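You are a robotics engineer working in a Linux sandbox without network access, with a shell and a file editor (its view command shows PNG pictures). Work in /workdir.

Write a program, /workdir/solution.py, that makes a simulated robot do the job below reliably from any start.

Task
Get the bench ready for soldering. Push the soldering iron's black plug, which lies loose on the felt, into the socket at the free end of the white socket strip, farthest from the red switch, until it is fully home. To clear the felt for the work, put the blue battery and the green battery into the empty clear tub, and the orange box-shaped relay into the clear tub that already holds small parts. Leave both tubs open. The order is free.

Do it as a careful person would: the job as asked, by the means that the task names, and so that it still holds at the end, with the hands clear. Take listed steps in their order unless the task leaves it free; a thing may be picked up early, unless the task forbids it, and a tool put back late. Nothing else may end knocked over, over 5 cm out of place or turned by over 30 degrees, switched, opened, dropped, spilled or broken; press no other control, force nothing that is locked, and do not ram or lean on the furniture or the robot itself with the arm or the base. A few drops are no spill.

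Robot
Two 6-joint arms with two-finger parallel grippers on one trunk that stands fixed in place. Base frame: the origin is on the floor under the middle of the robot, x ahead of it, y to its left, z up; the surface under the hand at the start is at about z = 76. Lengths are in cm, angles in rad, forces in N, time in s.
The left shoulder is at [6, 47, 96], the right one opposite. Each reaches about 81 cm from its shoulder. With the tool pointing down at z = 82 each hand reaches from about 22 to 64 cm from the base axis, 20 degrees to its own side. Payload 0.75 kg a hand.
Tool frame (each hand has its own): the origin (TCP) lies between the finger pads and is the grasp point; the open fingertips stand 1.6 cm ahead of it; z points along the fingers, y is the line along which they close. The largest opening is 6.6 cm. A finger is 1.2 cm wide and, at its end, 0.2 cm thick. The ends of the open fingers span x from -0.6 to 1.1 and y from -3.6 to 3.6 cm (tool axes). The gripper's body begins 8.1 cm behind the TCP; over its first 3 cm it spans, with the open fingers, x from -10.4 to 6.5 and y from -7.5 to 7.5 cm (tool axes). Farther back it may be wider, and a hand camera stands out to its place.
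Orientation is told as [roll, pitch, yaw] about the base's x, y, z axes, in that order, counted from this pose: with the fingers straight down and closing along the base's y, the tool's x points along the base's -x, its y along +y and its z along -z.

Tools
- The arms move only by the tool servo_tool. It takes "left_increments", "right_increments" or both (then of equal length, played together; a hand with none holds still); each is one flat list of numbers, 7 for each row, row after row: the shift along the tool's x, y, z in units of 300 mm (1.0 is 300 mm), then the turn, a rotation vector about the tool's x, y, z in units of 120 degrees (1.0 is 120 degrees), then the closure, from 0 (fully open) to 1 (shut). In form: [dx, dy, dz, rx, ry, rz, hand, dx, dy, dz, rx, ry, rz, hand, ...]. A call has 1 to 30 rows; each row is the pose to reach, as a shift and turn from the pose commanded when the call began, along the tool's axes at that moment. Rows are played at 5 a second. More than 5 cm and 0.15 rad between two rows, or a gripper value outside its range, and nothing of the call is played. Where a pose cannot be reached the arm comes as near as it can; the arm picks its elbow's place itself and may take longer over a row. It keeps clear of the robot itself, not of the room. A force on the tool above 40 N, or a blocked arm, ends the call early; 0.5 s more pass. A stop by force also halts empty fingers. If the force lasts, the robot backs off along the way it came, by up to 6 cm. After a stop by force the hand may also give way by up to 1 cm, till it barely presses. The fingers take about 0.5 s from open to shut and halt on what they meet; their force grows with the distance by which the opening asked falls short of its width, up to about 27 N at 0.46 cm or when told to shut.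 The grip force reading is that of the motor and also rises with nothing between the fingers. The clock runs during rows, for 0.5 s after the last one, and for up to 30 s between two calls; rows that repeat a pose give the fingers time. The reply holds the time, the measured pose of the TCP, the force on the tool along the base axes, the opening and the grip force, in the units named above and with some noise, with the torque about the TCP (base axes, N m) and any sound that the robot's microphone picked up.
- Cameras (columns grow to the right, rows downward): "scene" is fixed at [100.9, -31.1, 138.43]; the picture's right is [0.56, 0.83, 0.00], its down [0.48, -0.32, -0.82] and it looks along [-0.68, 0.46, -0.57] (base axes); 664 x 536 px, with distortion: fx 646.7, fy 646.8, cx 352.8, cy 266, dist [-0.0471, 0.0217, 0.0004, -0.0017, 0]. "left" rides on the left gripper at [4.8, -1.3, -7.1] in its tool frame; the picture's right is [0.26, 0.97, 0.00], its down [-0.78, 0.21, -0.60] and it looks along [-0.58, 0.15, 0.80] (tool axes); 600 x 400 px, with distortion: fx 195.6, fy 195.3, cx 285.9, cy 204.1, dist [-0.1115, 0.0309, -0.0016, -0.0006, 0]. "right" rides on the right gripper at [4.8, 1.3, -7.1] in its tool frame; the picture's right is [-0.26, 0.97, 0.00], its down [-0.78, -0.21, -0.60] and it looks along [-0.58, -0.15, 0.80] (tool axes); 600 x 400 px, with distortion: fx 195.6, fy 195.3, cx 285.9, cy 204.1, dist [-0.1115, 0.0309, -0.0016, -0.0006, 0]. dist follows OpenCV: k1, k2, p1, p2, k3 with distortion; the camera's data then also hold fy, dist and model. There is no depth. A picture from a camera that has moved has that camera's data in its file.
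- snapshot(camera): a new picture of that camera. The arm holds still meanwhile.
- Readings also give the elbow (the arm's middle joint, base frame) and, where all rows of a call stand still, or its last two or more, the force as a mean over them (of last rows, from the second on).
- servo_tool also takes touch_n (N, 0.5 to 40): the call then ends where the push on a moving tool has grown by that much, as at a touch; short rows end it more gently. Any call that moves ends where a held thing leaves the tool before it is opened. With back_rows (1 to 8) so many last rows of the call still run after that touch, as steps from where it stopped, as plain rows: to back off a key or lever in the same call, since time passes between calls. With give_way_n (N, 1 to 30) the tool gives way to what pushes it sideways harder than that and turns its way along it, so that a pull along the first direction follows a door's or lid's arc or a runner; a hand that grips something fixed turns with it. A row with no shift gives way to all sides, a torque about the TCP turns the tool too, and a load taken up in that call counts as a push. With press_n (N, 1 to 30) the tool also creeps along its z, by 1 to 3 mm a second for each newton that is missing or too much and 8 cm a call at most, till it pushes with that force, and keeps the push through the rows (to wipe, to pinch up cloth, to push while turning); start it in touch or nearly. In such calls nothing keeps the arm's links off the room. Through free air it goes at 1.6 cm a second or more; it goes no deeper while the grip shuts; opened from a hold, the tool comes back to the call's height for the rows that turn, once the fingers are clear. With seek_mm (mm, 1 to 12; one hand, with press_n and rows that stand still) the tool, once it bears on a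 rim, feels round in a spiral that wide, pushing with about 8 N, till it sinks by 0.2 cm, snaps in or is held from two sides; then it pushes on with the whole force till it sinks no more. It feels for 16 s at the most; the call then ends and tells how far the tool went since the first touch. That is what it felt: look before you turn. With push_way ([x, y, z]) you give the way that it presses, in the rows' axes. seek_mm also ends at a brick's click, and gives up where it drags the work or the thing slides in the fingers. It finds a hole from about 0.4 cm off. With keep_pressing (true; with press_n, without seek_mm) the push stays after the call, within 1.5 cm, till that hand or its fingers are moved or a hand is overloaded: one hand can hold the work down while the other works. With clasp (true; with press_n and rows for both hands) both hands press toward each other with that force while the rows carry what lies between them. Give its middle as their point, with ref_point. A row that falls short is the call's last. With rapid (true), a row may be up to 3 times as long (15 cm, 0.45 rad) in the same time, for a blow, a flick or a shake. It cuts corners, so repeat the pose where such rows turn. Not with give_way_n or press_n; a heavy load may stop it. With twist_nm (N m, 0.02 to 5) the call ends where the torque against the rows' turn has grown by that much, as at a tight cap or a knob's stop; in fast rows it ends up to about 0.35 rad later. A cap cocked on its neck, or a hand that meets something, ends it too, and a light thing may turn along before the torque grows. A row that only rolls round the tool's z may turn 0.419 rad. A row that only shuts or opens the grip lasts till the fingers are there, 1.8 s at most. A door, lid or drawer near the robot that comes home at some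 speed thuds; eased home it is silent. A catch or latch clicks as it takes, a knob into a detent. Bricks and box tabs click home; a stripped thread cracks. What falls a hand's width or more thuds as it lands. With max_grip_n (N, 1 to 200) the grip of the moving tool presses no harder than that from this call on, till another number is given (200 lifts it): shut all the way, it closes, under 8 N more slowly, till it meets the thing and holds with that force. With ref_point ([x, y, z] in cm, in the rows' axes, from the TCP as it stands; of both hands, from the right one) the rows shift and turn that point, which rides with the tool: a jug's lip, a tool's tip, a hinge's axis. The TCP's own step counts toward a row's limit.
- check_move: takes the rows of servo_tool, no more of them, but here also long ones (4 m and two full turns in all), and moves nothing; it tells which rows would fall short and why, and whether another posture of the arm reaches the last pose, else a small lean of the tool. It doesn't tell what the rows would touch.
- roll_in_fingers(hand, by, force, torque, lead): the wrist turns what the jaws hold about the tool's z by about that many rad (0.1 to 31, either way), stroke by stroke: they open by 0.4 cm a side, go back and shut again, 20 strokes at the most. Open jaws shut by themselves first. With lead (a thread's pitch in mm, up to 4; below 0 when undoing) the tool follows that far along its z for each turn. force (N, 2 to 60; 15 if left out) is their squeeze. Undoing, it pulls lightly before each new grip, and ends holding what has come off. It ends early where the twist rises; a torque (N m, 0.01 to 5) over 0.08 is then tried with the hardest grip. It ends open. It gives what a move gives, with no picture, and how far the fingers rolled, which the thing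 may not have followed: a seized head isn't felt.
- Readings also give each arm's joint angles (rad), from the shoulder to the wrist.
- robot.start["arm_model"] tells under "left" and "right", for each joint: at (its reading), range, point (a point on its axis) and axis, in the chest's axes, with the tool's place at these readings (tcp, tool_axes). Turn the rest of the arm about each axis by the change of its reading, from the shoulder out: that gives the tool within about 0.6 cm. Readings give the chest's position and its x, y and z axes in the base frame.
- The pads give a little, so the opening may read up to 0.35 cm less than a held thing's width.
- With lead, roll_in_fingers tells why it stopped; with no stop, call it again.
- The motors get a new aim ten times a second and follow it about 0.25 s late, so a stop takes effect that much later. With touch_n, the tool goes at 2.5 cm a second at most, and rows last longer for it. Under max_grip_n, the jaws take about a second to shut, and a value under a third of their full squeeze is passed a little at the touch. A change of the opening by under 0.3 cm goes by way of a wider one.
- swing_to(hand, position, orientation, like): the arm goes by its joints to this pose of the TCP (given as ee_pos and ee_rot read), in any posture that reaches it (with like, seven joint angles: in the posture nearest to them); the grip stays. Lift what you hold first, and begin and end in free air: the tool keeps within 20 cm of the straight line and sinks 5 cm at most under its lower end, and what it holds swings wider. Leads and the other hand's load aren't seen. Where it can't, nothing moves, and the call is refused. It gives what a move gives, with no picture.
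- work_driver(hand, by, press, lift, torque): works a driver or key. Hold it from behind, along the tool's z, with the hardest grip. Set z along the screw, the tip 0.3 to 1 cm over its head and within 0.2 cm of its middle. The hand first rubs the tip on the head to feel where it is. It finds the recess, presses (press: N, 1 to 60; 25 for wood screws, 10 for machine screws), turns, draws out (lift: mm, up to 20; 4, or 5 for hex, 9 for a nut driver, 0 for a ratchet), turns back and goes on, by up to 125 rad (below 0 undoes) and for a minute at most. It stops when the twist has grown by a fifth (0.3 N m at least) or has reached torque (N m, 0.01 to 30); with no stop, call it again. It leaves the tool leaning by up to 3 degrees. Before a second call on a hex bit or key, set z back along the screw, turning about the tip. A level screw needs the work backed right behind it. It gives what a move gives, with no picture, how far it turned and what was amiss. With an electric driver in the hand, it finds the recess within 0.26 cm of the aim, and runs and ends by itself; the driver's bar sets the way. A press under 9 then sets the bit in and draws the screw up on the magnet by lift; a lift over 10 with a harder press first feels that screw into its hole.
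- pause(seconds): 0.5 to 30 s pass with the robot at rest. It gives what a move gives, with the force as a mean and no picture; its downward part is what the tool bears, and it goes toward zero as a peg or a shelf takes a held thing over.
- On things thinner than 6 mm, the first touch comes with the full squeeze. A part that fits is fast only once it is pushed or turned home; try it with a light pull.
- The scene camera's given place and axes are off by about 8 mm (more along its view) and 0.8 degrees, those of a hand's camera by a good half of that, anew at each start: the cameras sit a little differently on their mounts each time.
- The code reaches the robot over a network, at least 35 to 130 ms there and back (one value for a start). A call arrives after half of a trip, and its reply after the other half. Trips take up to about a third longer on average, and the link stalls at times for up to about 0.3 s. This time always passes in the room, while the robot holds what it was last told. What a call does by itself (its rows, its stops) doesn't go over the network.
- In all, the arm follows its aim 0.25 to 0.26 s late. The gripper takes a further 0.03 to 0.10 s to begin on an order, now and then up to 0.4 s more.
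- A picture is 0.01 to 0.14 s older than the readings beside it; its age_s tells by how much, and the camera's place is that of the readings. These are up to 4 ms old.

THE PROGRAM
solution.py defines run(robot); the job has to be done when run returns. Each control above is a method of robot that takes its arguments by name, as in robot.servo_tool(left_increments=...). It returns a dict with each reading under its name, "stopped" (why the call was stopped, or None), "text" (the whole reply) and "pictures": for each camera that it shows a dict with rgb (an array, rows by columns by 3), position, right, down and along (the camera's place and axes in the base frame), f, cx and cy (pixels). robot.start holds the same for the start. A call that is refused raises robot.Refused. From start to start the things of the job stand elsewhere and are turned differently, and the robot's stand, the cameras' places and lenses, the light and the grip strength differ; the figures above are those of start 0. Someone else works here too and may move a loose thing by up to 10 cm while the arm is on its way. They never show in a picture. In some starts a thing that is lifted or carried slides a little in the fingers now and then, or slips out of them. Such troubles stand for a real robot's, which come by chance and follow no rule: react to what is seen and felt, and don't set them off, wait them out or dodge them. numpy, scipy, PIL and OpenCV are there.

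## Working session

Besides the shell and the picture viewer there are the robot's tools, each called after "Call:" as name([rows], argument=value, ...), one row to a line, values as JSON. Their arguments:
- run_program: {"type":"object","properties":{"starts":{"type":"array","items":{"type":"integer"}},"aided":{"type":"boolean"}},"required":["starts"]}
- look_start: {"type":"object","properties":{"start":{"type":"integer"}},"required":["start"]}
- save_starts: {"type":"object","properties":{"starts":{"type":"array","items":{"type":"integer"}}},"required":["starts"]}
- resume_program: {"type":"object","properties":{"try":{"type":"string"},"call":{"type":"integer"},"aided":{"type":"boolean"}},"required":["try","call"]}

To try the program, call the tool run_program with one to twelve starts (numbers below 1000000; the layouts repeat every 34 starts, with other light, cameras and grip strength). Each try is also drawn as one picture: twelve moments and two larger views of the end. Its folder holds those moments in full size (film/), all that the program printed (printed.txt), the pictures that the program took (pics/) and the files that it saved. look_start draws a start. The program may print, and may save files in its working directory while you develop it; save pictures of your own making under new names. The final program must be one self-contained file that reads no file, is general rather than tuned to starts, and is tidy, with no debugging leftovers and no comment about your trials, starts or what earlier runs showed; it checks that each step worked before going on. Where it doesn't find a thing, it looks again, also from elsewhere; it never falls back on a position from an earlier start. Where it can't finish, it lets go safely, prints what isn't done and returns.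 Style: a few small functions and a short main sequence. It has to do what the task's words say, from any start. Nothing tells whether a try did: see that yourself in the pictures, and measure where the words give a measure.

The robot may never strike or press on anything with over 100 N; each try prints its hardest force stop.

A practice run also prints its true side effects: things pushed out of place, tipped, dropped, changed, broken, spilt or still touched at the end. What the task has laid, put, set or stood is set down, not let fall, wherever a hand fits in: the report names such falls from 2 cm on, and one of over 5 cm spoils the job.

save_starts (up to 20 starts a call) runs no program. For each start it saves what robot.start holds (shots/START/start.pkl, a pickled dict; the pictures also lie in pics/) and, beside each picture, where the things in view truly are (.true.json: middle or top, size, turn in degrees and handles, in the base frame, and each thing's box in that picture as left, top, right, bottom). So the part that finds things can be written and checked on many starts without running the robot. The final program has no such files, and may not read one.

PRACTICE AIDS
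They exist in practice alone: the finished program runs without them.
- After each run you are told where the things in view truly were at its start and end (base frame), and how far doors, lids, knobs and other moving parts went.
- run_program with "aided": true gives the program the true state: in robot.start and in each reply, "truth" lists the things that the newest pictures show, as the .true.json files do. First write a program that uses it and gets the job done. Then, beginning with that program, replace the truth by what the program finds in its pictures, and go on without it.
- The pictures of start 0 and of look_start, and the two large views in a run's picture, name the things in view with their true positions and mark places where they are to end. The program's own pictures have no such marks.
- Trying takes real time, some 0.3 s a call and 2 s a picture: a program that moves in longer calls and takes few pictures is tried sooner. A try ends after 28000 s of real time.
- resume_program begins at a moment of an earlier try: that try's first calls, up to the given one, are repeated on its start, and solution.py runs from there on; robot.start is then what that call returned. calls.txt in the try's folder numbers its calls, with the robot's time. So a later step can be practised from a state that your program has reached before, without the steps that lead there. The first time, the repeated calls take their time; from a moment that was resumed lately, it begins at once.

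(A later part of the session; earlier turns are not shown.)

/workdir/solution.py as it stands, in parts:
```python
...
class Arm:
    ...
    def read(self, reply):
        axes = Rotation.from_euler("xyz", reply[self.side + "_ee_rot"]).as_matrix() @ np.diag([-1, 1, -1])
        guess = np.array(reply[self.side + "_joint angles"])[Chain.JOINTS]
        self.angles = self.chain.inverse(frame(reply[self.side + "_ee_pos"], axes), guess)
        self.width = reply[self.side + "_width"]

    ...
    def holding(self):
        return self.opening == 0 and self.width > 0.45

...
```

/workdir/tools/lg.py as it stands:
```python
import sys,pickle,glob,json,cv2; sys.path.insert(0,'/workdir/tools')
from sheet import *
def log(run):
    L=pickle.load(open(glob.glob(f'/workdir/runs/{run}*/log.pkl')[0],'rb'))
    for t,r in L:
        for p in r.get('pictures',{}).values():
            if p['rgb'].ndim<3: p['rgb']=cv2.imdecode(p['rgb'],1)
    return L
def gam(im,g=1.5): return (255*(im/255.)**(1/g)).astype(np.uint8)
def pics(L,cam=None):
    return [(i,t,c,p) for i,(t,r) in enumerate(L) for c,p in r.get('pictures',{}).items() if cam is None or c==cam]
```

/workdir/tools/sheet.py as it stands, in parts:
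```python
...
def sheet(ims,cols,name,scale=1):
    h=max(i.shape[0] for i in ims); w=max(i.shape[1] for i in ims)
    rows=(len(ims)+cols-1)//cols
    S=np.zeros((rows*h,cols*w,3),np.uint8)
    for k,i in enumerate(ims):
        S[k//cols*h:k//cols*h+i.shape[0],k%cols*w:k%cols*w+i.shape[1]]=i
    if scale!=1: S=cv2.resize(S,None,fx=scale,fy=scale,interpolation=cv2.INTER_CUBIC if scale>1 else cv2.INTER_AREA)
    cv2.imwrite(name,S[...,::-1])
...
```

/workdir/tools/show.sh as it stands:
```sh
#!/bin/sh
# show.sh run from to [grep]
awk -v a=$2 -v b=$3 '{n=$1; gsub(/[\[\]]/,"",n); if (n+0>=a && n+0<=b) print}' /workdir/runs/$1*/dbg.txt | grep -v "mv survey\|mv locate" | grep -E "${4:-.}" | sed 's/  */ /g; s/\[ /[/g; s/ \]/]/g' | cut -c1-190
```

Call:
run_program(starts=[72,88,89,100,86,79], aided=true)

```text
start 72: the program ran to its end; ended at 242 s after 165 calls; force stops 0; side effects: none; picture: runs/018_start72/film.png
truly, at the start (base frame, cm): soldering iron plug middle [57.8, 10.9, 78.1], turned 18.0 degrees; socket middle [65.0, 19.0, 79.6], turned 90.0 degrees; penlight battery middle [32.7, -3.6, 76.7], turned -147.0 degrees; lidded spare tub middle [36.5, 15.6, 78.7], turned -96.0 degrees; penlight battery middle [52.9, 21.1, 76.7], turned -155.0 degrees; orange power relay middle [44.3, -27.9, 77.0], turned -4.0 degrees; clear parts tub middle [49.0, -11.0, 78.8], turned 90.0 degrees; small yellow transformer middle [46.4, -10.1, 77.0], turned 55.0 degrees; blue relay middle [49.1, -11.1, 78.3], turned -128.0 degrees; black capacitor middle [47.3, -13.3, 77.0], turned -145.0 degrees; pale yellow disc capacitor middle [48.5, -8.9, 77.6], turned 109.0 degrees; dark purple capacitor middle [48.1, -10.8, 77.0], turned 140.0 degrees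; dark grey inductor middle [48.7, -8.8, 76.9], turned 90.0 degrees; long black capacitor middle [49.9, -11.5, 77.0], turned 142.0 degrees; grey box fuse middle [50.2, -14.0, 76.6], turned 70.0 degrees; small black capacitor middle [51.0, -11.8, 76.9], turned 86.0 degrees
truly, at the end (base frame, cm): soldering iron plug middle [65.8, 19.0, 80.4], turned 90.0 degrees; socket middle [65.0, 19.0, 79.6], turned 90.0 degrees; penlight battery middle [32.7, -3.6, 76.7], turned -147.0 degrees; lidded spare tub middle [36.5, 15.6, 78.7], turned -96.0 degrees; penlight battery middle [52.9, 21.1, 76.7], turned -155.0 degrees; orange power relay middle [44.3, -27.9, 77.0], turned -4.0 degrees; clear parts tub middle [49.0, -11.0, 78.8], turned 90.0 degrees; cross screwdriver middle [35.0, -45.0, 77.5], turned 90.0 degrees; fume fan cord middle [52.8, 47.1, 77.0]; black capacitor middle [47.3, -13.3, 77.0], turned -145.0 degrees; steel tweezers middle [59.2, -35.5, 76.4], turned 90.0 degrees; tweezers leg middle [59.8, -36.3, 76.4], turned to -0.0 degrees (shut 0.0, open 5.0); grey box fuse middle [50.2, -14.0, 76.6], turned 70.0 degrees; blue relay middle [49.1, -11.1, 78.3], turned -128.0 degrees; small yellow transformer middle [46.4, -10.1, 77.0], turned 55.0 degrees; black flux brush middle [56.9, -22.8, 76.4], turned 93.0 degrees
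truly, parts that move: fume fan vanes turns from 0 (shut) to 180 (open) degrees: -0 at the start, -0 to -0 on the way, -0 at the end; fume fan speed dial turns from 0 (shut) to 120 (open) degrees: 0 at the start, 0 to 0 on the way, 0 at the end; tweezers leg turns from 0 (shut) to 5 (open) degrees: -0 at the start, -0 to -0 on the way, -0 at the end; bench mains switch turns from -12 (shut) to 12 (open) degrees: -12 at the start, -12 to -12 on the way, -12 at the end; multimeter dial turns from 0 (shut) to 180 (open) degrees: 0 at the start, 0 to 0 on the way, 0 at the end
[165] The bench is ready.

start 88: the program ran to its end; ended at 739 s after 496 calls; force stops 0; side effects: none; picture: runs/018_start88/film.png
truly, at the start (base frame, cm): soldering iron plug middle [58.6, 5.5, 78.1], turned -62.0 degrees; socket middle [65.0, 19.0, 79.6], turned 90.0 degrees; penlight battery middle [37.7, 5.0, 76.7], turned -127.0 degrees; lidded spare tub middle [44.9, 26.0, 78.7], turned -179.0 degrees; penlight battery middle [50.5, 12.8, 76.7], turned 179.0 degrees; orange power relay middle [47.1, -28.2, 77.0], turned -119.0 degrees; clear parts tub middle [49.0, -11.0, 78.8], turned 90.0 degrees; small yellow transformer middle [46.4, -10.2, 77.0], turned 55.0 degrees; blue relay middle [49.1, -11.1, 78.3], turned -128.0 degrees; pale yellow disc capacitor middle [48.5, -8.9, 77.6], turned 109.0 degrees; black capacitor middle [47.3, -13.3, 77.0], turned -145.0 degrees; dark purple capacitor middle [48.1, -10.8, 77.0], turned 140.0 degrees; dark grey inductor middle [48.7, -8.8, 76.9], turned 90.0 degrees; long black capacitor middle [49.9, -11.5, 77.0], turned 142.0 degrees; black transistor middle [49.0, -13.8, 76.6], turned 140.0 degrees; red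 film capacitor middle [50.1, -8.1, 76.7], turned 160.0 degrees
truly, at the end (base frame, cm): soldering iron plug middle [57.9, 4.7, 78.1], turned -61.0 degrees; socket middle [65.0, 19.0, 79.6], turned 90.0 degrees; penlight battery middle [37.7, 5.0, 76.7], turned -127.0 degrees; lidded spare tub middle [44.9, 26.0, 78.7], turned -179.0 degrees; penlight battery middle [50.5, 12.8, 76.7], turned 179.0 degrees; orange power relay middle [47.1, -28.2, 77.0], turned -119.0 degrees; clear parts tub middle [48.8, -11.1, 78.8], turned 90.0 degrees; cross screwdriver middle [35.0, -45.0, 77.5], turned 90.0 degrees; fume fan cord middle [52.9, 47.1, 77.0]; black capacitor middle [47.2, -13.4, 77.0], turned -145.0 degrees; black transistor middle [48.8, -13.8, 76.6], turned 140.0 degrees; steel tweezers middle [59.2, -35.5, 76.4], turned 90.0 degrees; grey box fuse middle [50.0, -14.1, 76.6], turned 70.0 degrees; tweezers leg middle [59.8, -36.4, 76.4], turned to -0.0 degrees (shut 0.0, open 5.0); blue relay middle [48.9, -11.1, 78.3], turned -128.0 degrees; small yellow transformer middle [46.2, -10.2, 77.0], turned 55.0 degrees
truly, parts that move: fume fan vanes turns from 0 (shut) to 180 (open) degrees: -0 at the start, -0 to -0 on the way, -0 at the end; fume fan speed dial turns from 0 (shut) to 120 (open) degrees: 0 at the start, 0 to 0 on the way, 0 at the end; tweezers leg turns from 0 (shut) to 5 (open) degrees: -0 at the start, -0 to -0 on the way, -0 at the end; bench mains switch turns from -12 (shut) to 12 (open) degrees: -12 at the start, -12 to -12 on the way, -12 at the end; multimeter dial turns from 0 (shut) to 180 (open) degrees: 0 at the start, 0 to 0 on the way, 0 at the end; bottom right parts cabinet drawer slides from 0 (shut) to 125 (open) mm: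 0 at the start, 0 to 0 on the way, 0 at the end
[87] plug: it does not sit in the fingers as it should
[124] plug: it does not sit in the fingers as it should
[161] plug: it does not sit in the fingers as it should
[199] plug: it does not sit in the fingers as it should
[236] plug: it does not sit in the fingers as it should
[273] plug: it does not sit in the fingers as it should
[310] plug: it does not sit in the fingers as it should
[347] plug: it does not sit in the fingers as it should
[384] plug: it does not sit in the fingers as it should
[420] plug: it does not sit in the fingers as it should
[456] plug: it does not sit in the fingers as it should
[493] plug: it does not sit in the fingers as it should
[496] Not done: plug

start 89: the program ran to its end; ended at 876 s after 603 calls; force stops 0; side effects: none; picture: runs/018_start89/film.png
truly, at the start (base frame, cm): soldering iron plug middle [58.5, 8.2, 78.1], turned 151.0 degrees; socket middle [65.0, 19.0, 79.6], turned 90.0 degrees; penlight battery middle [49.5, -0.7, 76.7], turned -169.0 degrees; lidded spare tub middle [34.5, 8.0, 78.7], turned 32.0 degrees; penlight battery middle [57.0, 22.7, 76.7], turned 162.0 degrees; orange power relay middle [32.2, -16.1, 77.0], turned 171.0 degrees; clear parts tub middle [49.0, -11.0, 78.8], turned 90.0 degrees; small yellow transformer middle [46.4, -10.2, 77.0], turned 55.0 degrees; blue relay middle [49.1, -11.1, 78.3], turned -128.0 degrees; pale yellow disc capacitor middle [48.5, -8.9, 77.6], turned 109.0 degrees; black capacitor middle [47.3, -13.3, 77.0], turned -145.0 degrees; dark purple capacitor middle [48.1, -10.8, 77.0], turned 140.0 degrees; long black capacitor middle [49.9, -11.5, 77.0], turned 142.0 degrees; red film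 capacitor middle [50.1, -8.1, 76.7], turned 160.0 degrees; grey box fuse middle [50.1, -14.0, 76.6], turned 70.0 degrees; black flux brush middle [56.9, -22.8, 76.4], turned 93.0 degrees
truly, at the end (base frame, cm): soldering iron plug middle [65.8, 18.7, 81.4], turned 118.0 degrees; socket middle [65.0, 19.0, 79.6], turned 90.0 degrees; penlight battery middle [49.5, -0.7, 76.7], turned -169.0 degrees; lidded spare tub middle [34.5, 8.0, 78.7], turned 32.0 degrees; penlight battery middle [57.0, 22.7, 76.7], turned 162.0 degrees; orange power relay middle [32.2, -16.1, 77.0], turned 171.0 degrees; clear parts tub middle [49.0, -11.0, 78.8], turned 90.0 degrees; fume fan vanes middle [44.0, 60.3, 102.5], turned to -0.0 degrees (shut 0.0, open 180.0); cross screwdriver middle [35.0, -45.0, 77.5], turned 90.0 degrees; fume fan speed dial middle [44.0, 57.5, 80.7], turned to 0.0 degrees (shut 0.0, open 120.0); fume fan middle [44.0, 64.5, 95.9], turned 0.0 degrees; fume fan cord middle [52.9, 47.1, 77.0]; bottom right parts cabinet drawer middle [11.5, 70.9, 94.9], slid to 0.0 (shut 0.0, open 12.5); black capacitor middle [47.3, -13.3, 77.0], turned -145.0 degrees; steel tweezers middle [59.2, -35.5, 76.4], turned 90.0 degrees; tweezers leg middle [59.8, -36.4, 76.4], turned to -0.0 degrees (shut 0.0, open 5.0)
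truly, parts that move: fume fan vanes turns from 0 (shut) to 180 (open) degrees: -0 at the start, -0 to -0 on the way, -0 at the end; fume fan speed dial turns from 0 (shut) to 120 (open) degrees: 0 at the start, 0 to 0 on the way, 0 at the end; tweezers leg turns from 0 (shut) to 5 (open) degrees: -0 at the start, -0 to -0 on the way, -0 at the end; bench mains switch turns from -12 (shut) to 12 (open) degrees: -12 at the start, -12 to -12 on the way, -12 at the end; multimeter dial turns from 0 (shut) to 180 (open) degrees: 0 at the start, 0 to 0 on the way, 0 at the end; bottom right parts cabinet drawer slides from 0 (shut) to 125 (open) mm: 0 at the start, 0 to 0 on the way, 0 at the end
[153] plug: the left arm was stopped: stopped in row 8 (left hand): the held thing left the tool; the commanded pose is now the measured one
[176] plug: the plug is not where it was
[228] plug: the plug is nowhere to be seen
[298] plug: neither hand gets at it
[321] plug: the plug is not where it was
[373] plug: the plug is nowhere to be seen
[426] plug: the plug is nowhere to be seen
[496] plug: the plug is not where it was
[548] plug: the plug is nowhere to be seen
[601] plug: the plug is nowhere to be seen
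[603] Not done: plug

start 100: the program ran to its end; ended at 366 s after 239 calls; force stops 0; side effects: none; picture: runs/018_start100/film.png
truly, at the start (base frame, cm): soldering iron plug middle [60.0, 10.3, 77.9], turned -21.0 degrees; socket middle [65.0, 19.0, 79.6], turned 90.0 degrees; penlight battery middle [38.3, -6.4, 76.7], turned -60.0 degrees; lidded spare tub middle [36.6, 24.3, 78.7], turned 149.0 degrees; penlight battery middle [52.3, 19.9, 76.7], turned -17.0 degrees; orange power relay middle [49.4, -31.3, 77.0], turned -147.0 degrees; clear parts tub middle [49.0, -11.0, 78.8], turned 90.0 degrees; small yellow transformer middle [46.4, -10.2, 77.0], turned 55.0 degrees; blue relay middle [49.1, -11.1, 78.3], turned -128.0 degrees; dark green capacitor middle [47.1, -8.5, 77.0], turned 90.0 degrees; pale yellow disc capacitor middle [48.5, -8.9, 77.6], turned 109.0 degrees; black capacitor middle [47.3, -13.3, 77.0], turned -145.0 degrees; dark purple capacitor middle [48.1, -10.8, 77.0], turned 140.0 degrees; dark grey inductor middle [48.7, -8.8, 76.9], turned 90.0 degrees; long black capacitor middle [49.9, -11.5, 77.0], turned 142.0 degrees; black transistor middle [49.0, -13.8, 76.6], turned 140.0 degrees
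truly, at the end (base frame, cm): soldering iron plug middle [65.8, 19.0, 80.4], turned 90.0 degrees; socket middle [65.0, 19.0, 79.6], turned 90.0 degrees; penlight battery middle [38.3, -6.4, 76.7], turned -60.0 degrees; lidded spare tub middle [36.6, 24.3, 78.7], turned 149.0 degrees; penlight battery middle [52.3, 19.9, 76.7], turned -17.0 degrees; orange power relay middle [49.4, -31.3, 77.0], turned -147.0 degrees; clear parts tub middle [49.0, -11.0, 78.8], turned 90.0 degrees; fume fan vanes middle [44.0, 60.3, 102.5], turned to -0.0 degrees (shut 0.0, open 180.0); cross screwdriver middle [35.0, -45.0, 77.5], turned 90.0 degrees; fume fan speed dial middle [44.0, 57.5, 80.7], turned to 0.0 degrees (shut 0.0, open 120.0); fume fan middle [44.0, 64.5, 95.9], turned 0.0 degrees; fume fan cord middle [52.9, 47.1, 77.0]; third right parts cabinet drawer middle [11.5, 70.9, 102.2], slid to 0.0 (shut 0.0, open 12.5); second right parts cabinet drawer middle [11.5, 70.9, 109.5], slid to 0.0 (shut 0.0, open 12.5); bottom right parts cabinet drawer middle [11.5, 70.9, 94.9], slid to 0.0 (shut 0.0, open 12.5); top right parts cabinet drawer middle [11.5, 70.9, 116.8], slid to 0.0 (shut 0.0, open 12.5)
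truly, parts that move: fume fan vanes turns from 0 (shut) to 180 (open) degrees: -0 at the start, -0 to -0 on the way, -0 at the end; fume fan speed dial turns from 0 (shut) to 120 (open) degrees: 0 at the start, 0 to 0 on the way, 0 at the end; third right parts cabinet drawer slides from 0 (shut) to 125 (open) mm: 0 at the start, 0 to 0 on the way, 0 at the end; second right parts cabinet drawer slides from 0 (shut) to 125 (open) mm: 0 at the start, 0 to 0 on the way, 0 at the end; bottom right parts cabinet drawer slides from 0 (shut) to 125 (open) mm: 0 at the start, 0 to 0 on the way, 0 at the end; top right parts cabinet drawer slides from 0 (shut) to 125 (open) mm: 0 at the start, 0 to 0 on the way, 0 at the end; bench mains switch turns from -12 (shut) to 12 (open) degrees: -12 at the start, -12 to -12 on the way, -12 at the end; multimeter dial turns from 0 (shut) to 180 (open) degrees: 0 at the start, 0 to 0 on the way, 0 at the end
[90] plug: it does not sit in the fingers as it should
[127] plug: it does not sit in the fingers as it should
[239] The bench is ready.

start 86: the program ran to its end; ended at 310 s after 206 calls; force stops 1, the hardest at 40 N; side effects: none; picture: runs/018_start86/film.png
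truly, at the start (base frame, cm): soldering iron plug middle [58.6, 6.3, 77.9], turned -23.0 degrees; socket middle [65.0, 19.0, 79.6], turned 90.0 degrees; penlight battery middle [34.6, 12.7, 76.7], turned 84.0 degrees; lidded spare tub middle [43.4, 20.3, 78.7], turned 102.0 degrees; penlight battery middle [53.4, 19.9, 76.7], turned 150.0 degrees; orange power relay middle [38.1, -25.8, 77.0], turned 38.0 degrees; clear parts tub middle [49.0, -11.0, 78.8], turned 90.0 degrees; fume fan plug middle [64.2, 36.6, 80.4], turned -90.0 degrees; fume fan vanes middle [44.0, 60.3, 102.5], turned to -0.0 degrees (shut 0.0, open 180.0); fume fan cord middle [52.8, 47.1, 77.0]; small yellow transformer middle [46.4, -10.1, 77.0], turned 55.0 degrees; dark green capacitor middle [47.1, -8.5, 77.0], turned 90.0 degrees; blue relay middle [49.1, -11.1, 78.3], turned -128.0 degrees; pale yellow disc capacitor middle [48.5, -8.9, 77.6], turned 109.0 degrees; black capacitor middle [47.3, -13.3, 77.0], turned -145.0 degrees; dark purple capacitor middle [48.1, -10.8, 77.0], turned 140.0 degrees
truly, at the end (base frame, cm): soldering iron plug middle [65.8, 19.0, 80.4], turned 90.0 degrees; socket middle [65.0, 19.0, 79.6], turned 90.0 degrees; penlight battery middle [34.6, 12.7, 76.7], turned 84.0 degrees; lidded spare tub middle [43.4, 20.3, 78.7], turned 102.0 degrees; penlight battery middle [53.4, 19.9, 76.7], turned 150.0 degrees; orange power relay middle [38.1, -25.8, 77.0], turned 38.0 degrees; clear parts tub middle [49.0, -11.0, 78.8], turned 90.0 degrees; cross screwdriver middle [35.0, -45.0, 77.5], turned 90.0 degrees; fume fan speed dial middle [44.0, 57.5, 80.7], turned to 0.0 degrees (shut 0.0, open 120.0); fume fan middle [44.0, 64.5, 95.9], turned 0.0 degrees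; fume fan cord middle [52.8, 47.1, 77.0]; black capacitor middle [47.3, -13.3, 77.0], turned -145.0 degrees; steel tweezers middle [59.2, -35.5, 76.4], turned 90.0 degrees; blue relay middle [49.1, -11.1, 78.3], turned -128.0 degrees; tweezers leg middle [59.8, -36.3, 76.4], turned to -0.0 degrees (shut 0.0, open 5.0); small yellow transformer middle [46.4, -10.1, 77.0], turned 55.0 degrees
truly, parts that move: fume fan vanes turns from 0 (shut) to 180 (open) degrees: -0 at the start, -0 to -0 on the way, -0 at the end; fume fan speed dial turns from 0 (shut) to 120 (open) degrees: 0 at the start, 0 to 0 on the way, 0 at the end; tweezers leg turns from 0 (shut) to 5 (open) degrees: -0 at the start, -0 to -0 on the way, -0 at the end; bench mains switch turns from -12 (shut) to 12 (open) degrees: -12 at the start, -12 to -12 on the way, -12 at the end; multimeter dial turns from 0 (shut) to 180 (open) degrees: 0 at the start, 0 to 0 on the way, 0 at the end; bottom right parts cabinet drawer slides from 0 (shut) to 125 (open) mm: 0 at the start, 0 to 0 on the way, 0 at the end
[115] plug: the left arm was stopped: stopped in row 1 (left hand): the held thing left the tool; the commanded pose is now the measured one
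[197] plug: the left arm was stopped: stopped in row 10 (left hand): the force on the tool passed its limit at 40 N (the readings are from after the stop); the commanded pose is now the measured one
[206] The bench is ready.

start 79: the program ran to its end; ended at 273 s after 186 calls; force stops 0; side effects: none; picture: runs/018_start79/film.png
truly, at the start (base frame, cm): soldering iron plug middle [51.7, -1.0, 78.1], turned 167.0 degrees; socket middle [65.0, 14.0, 79.6], turned 90.0 degrees; penlight battery middle [33.7, -8.2, 76.7], turned -66.0 degrees; lidded spare tub middle [44.0, 20.3, 78.7], turned 153.0 degrees; penlight battery middle [45.3, 7.4, 76.7], turned 91.0 degrees; orange power relay middle [41.7, -26.2, 77.0], turned 61.0 degrees; clear parts tub middle [49.0, -16.0, 78.8], turned 90.0 degrees; small yellow transformer middle [46.4, -15.1, 77.0], turned 55.0 degrees; dark green capacitor middle [47.1, -13.5, 77.0], turned 90.0 degrees; blue relay middle [49.1, -16.1, 78.3], turned -128.0 degrees; pale yellow disc capacitor middle [48.5, -13.9, 77.6], turned 109.0 degrees; black capacitor middle [47.3, -18.3, 77.0], turned -145.0 degrees; dark purple capacitor middle [48.1, -15.8, 77.0], turned 140.0 degrees; dark grey inductor middle [48.7, -13.8, 76.9], turned 90.0 degrees; long black capacitor middle [49.9, -16.5, 77.0], turned 142.0 degrees; black transistor middle [49.0, -18.8, 76.6], turned 140.0 degrees
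truly, at the end (base frame, cm): soldering iron plug middle [65.8, 14.0, 80.4], turned 90.0 degrees; socket middle [65.0, 14.0, 79.6], turned 90.0 degrees; penlight battery middle [33.7, -8.2, 76.7], turned -66.0 degrees; lidded spare tub middle [44.0, 20.3, 78.7], turned 153.0 degrees; penlight battery middle [45.3, 7.4, 76.7], turned 93.0 degrees; orange power relay middle [41.7, -26.2, 77.0], turned 61.0 degrees; clear parts tub middle [49.0, -16.0, 78.8], turned 90.0 degrees; fume fan vanes middle [44.0, 55.3, 102.5], turned to -0.0 degrees (shut 0.0, open 180.0); fume fan middle [44.0, 59.5, 95.9], turned 0.0 degrees; fume fan speed dial middle [44.0, 52.5, 80.7], turned to 0.0 degrees (shut 0.0, open 120.0); cross screwdriver middle [35.0, -50.0, 77.5], turned 90.0 degrees; third right parts cabinet drawer middle [11.5, 65.9, 102.2], slid to 0.0 (shut 0.0, open 12.5); second right parts cabinet drawer middle [11.5, 65.9, 109.5], slid to 0.0 (shut 0.0, open 12.5); bottom right parts cabinet drawer middle [11.5, 65.9, 94.9], slid to 0.0 (shut 0.0, open 12.5); fume fan cord middle [52.8, 42.1, 77.0]; black capacitor middle [47.3, -18.3, 77.0], turned -145.0 degrees
truly, parts that move: fume fan vanes turns from 0 (shut) to 180 (open) degrees: -0 at the start, -0 to -0 on the way, -0 at the end; fume fan speed dial turns from 0 (shut) to 120 (open) degrees: 0 at the start, 0 to 0 on the way, 0 at the end; third right parts cabinet drawer slides from 0 (shut) to 125 (open) mm: 0 at the start, 0 to 0 on the way, 0 at the end; second right parts cabinet drawer slides from 0 (shut) to 125 (open) mm: 0 at the start, 0 to 0 on the way, 0 at the end; bottom right parts cabinet drawer slides from 0 (shut) to 125 (open) mm: 0 at the start, 0 to 0 on the way, 0 at the end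; bench mains switch turns from -12 (shut) to 12 (open) degrees: -12 at the start, -12 to -12 on the way, -12 at the end; multimeter dial turns from 0 (shut) to 180 (open) degrees: 0 at the start, 0 to 0 on the way, 0 at the end; tweezers leg turns from 0 (shut) to 5 (open) degrees: -0 at the start, -0 to -0 on the way, -0 at the end
[186] The bench is ready.
```

```bash
cd /workdir
tools/show.sh 018_start88 60 90 | grep -v "lower\|best_plug" | awk '/fit_plug/{n++; if(n>7)next} {print}' | cut -c1-175; cat > /tmp/a.py <<'E'
exec(open('/workdir/tools/dev.py').read())
ims=[]
for run,rng in (('018_start88',(66,90)),('018_start89',(66,100)),('018_start100',(66,90)),('018_start86',(66,90))):
    L=log(run); p=[(i,t,p) for i,t,c,p in pics(L) if rng[0]<i<rng[1]]
    p=[x for x in p if 'pick_plug' in x[1]][-1:]+[x for x in p if 'measure_held' in x[1]][:2]
    ims+=[lab(gam(q['rgb'],1.8)[40:340,100:500].copy(),run[4:]+' '+str(i)) for i,t,q in (p+p)[:3]]
sheet(ims,3,'/workdir/view/a.png',1)
E
python /tmp/a.py
```

```text
[60] find_socket [64.74 18.78 79.93] y-0.3 t0.0 
[64] find_plug [58.91 5.68 76.] y-152.8 t1.0 TRUE [([58.6, 5.5, 78.1], -62.0, 0)]
[64] plan_plugging inf None None
[64] plan_shifting 3.57 left grip w0.9 az90 lean36 [56.11 8.54 76.] y-177.8 t0.0 
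[66] mv pick_plug [54.53 8.6 86.] err [-0.11 0.02 0.02] [0.1 -0. -0.1] F [16.4, -10.8, -4.6] w 5.4
[67] mv pick_plug [54.53 8.6 85.33] err [-0.07 0.06 -0.11] [-0. -0.1 -0.1] F [4.6, -2.2, 6.2] w 5.4
[68] mv pick_plug [54.53 8.6 85.33] err [0.04 0.01 -0.06] [0. 0.2 -0.] F [-17.6, 9.2, 2.1] w 5.4
[69] fit_plug 1 [58.9 5.66 76.02] y-152.6 t0.8 0.83 zaxis [0.52 0.59] c [58.21 5.31 78.13] TRUE [([58.6, 5.5, 78.1], -62.0, 0)]
[69] fit_plug 3 [58.91 5.66 75.99] y-152.8 t0.9 0.87 zaxis [0.56 0.76] c [58.22 5.33 78.1] TRUE [([58.6, 5.5, 78.1], -62.0, 0)]
[70] mv pick_plug [55.45 6.71 82.51] err [-0.03 0.07 -0.03] [0.1 -0.2 -0.1] F [-17.6, 12.7, 5.0] w 5.4
[71] fit_plug 1 [58.87 5.69 76.04] y-152.5 t0.5 0.88 zaxis [0.44 0.26] c [58.17 5.33 78.15] TRUE [([58.6, 5.5, 78.1], -62.0, 0)]
[71] fit_plug 4 [58.91 5.67 76.] y-152.7 t0.7 0.87 zaxis [0.51 0.51] c [58.22 5.33 78.11] TRUE [([58.6, 5.5, 78.1], -62.0, 0)]
[73] mv pick_plug [55.7 6.16 81.71] err [-0.08 0.01 -0.06] [-0.1 0.2 0.2] F [-18.0, 12.5, 4.2] w 3.0
[74] mv pick_plug [56.09 5.36 80.5] err [-0.02 -0.04 0.02] [-0.1 0. 0.2] F [-18.6, 13.6, 4.5] w 3.0
[75] mv pick_plug [56.35 4.83 79.7] err [0.06 -0.12 0.05] [-0.1 0.2 -0.] F [-20.9, 13.9, 3.4] w 3.0
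[77] mv shift [56.43 4.63 80.77] err [0.09 0.02 0.06] [0.3 0. 0.2] F [2.1, -1.5, -9.4] w 0.84
[78] fit_plug 1 [59.08 5.56 77.2] y-152.5 t0.5 0.0 zaxis [0.51 0.18] c [58.39 5.2 79.31] TRUE [([58.7, 5.2, 78.8], -70.0, 16)]
[78] fit_plug 1 [59.49 6.28 77.82] y-144.0 t11.0 0.0 zaxis [-9.29 -5.81] c [58.51 5.61 79.73] TRUE [([58.7, 5.2, 78.8], -70.0, 16)]
[78] fit_plug 1 [58.47 4.88 76.75] y-161.0 t12.1 0.04 zaxis [11.07 4.69] c [58.13 4.8 78.97] TRUE [([58.7, 5.2, 78.8], -70.0, 16)]
[79] mv putting_back/set_down [56.51 4.65 86.] err [0.01 -0. 0.06] [0.1 -0.4 -0.2] F [0.2, 0.8, -9.7] w 0.84
[80] mv putting_back/set_down [56.34 4.82 86.58] err [0.05 -0.09 0.] [-0. -0.1 0.1] F [22.4, -15.4, -4.8] w 0.84
[81] mv putting_back/set_down [56.34 4.82 86.08] err [-0.15 0.03 -0.12] [0.1 0.1 -0.2] F [5.6, -3.5, 5.9] w 0.84
[82] mv putting_back/set_down [56.34 4.82 81.13] err [-0.11 0.1 -0.25] [0.3 0.6 -0.] F [-3.1, 2.3, 5.7] w 0.84
[86] mv putting_back/set_down/let_go [56.47 4.64 80.54] err [0.07 -0.01 0.01] [-0.1 -0.1 0.1] F [5.5, -2.7, 5.4] w 0.84
[87] PRINT plug: it does not sit in the fingers as it should
[88] mv clear_hand [56.48 4.58 86.] err [0.15 0.04 0.17] [-0.1 -0.5 0.2] F [1.5, -1.3, -8.4] w 1.83
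[90] mv plug_in_socket [61.38 20.39 88.72] err [-0.22 -0.02 -0.07] [-0.1 0.5 -0.4] F [27.0, -11.5, -1.3] w 6.57
```

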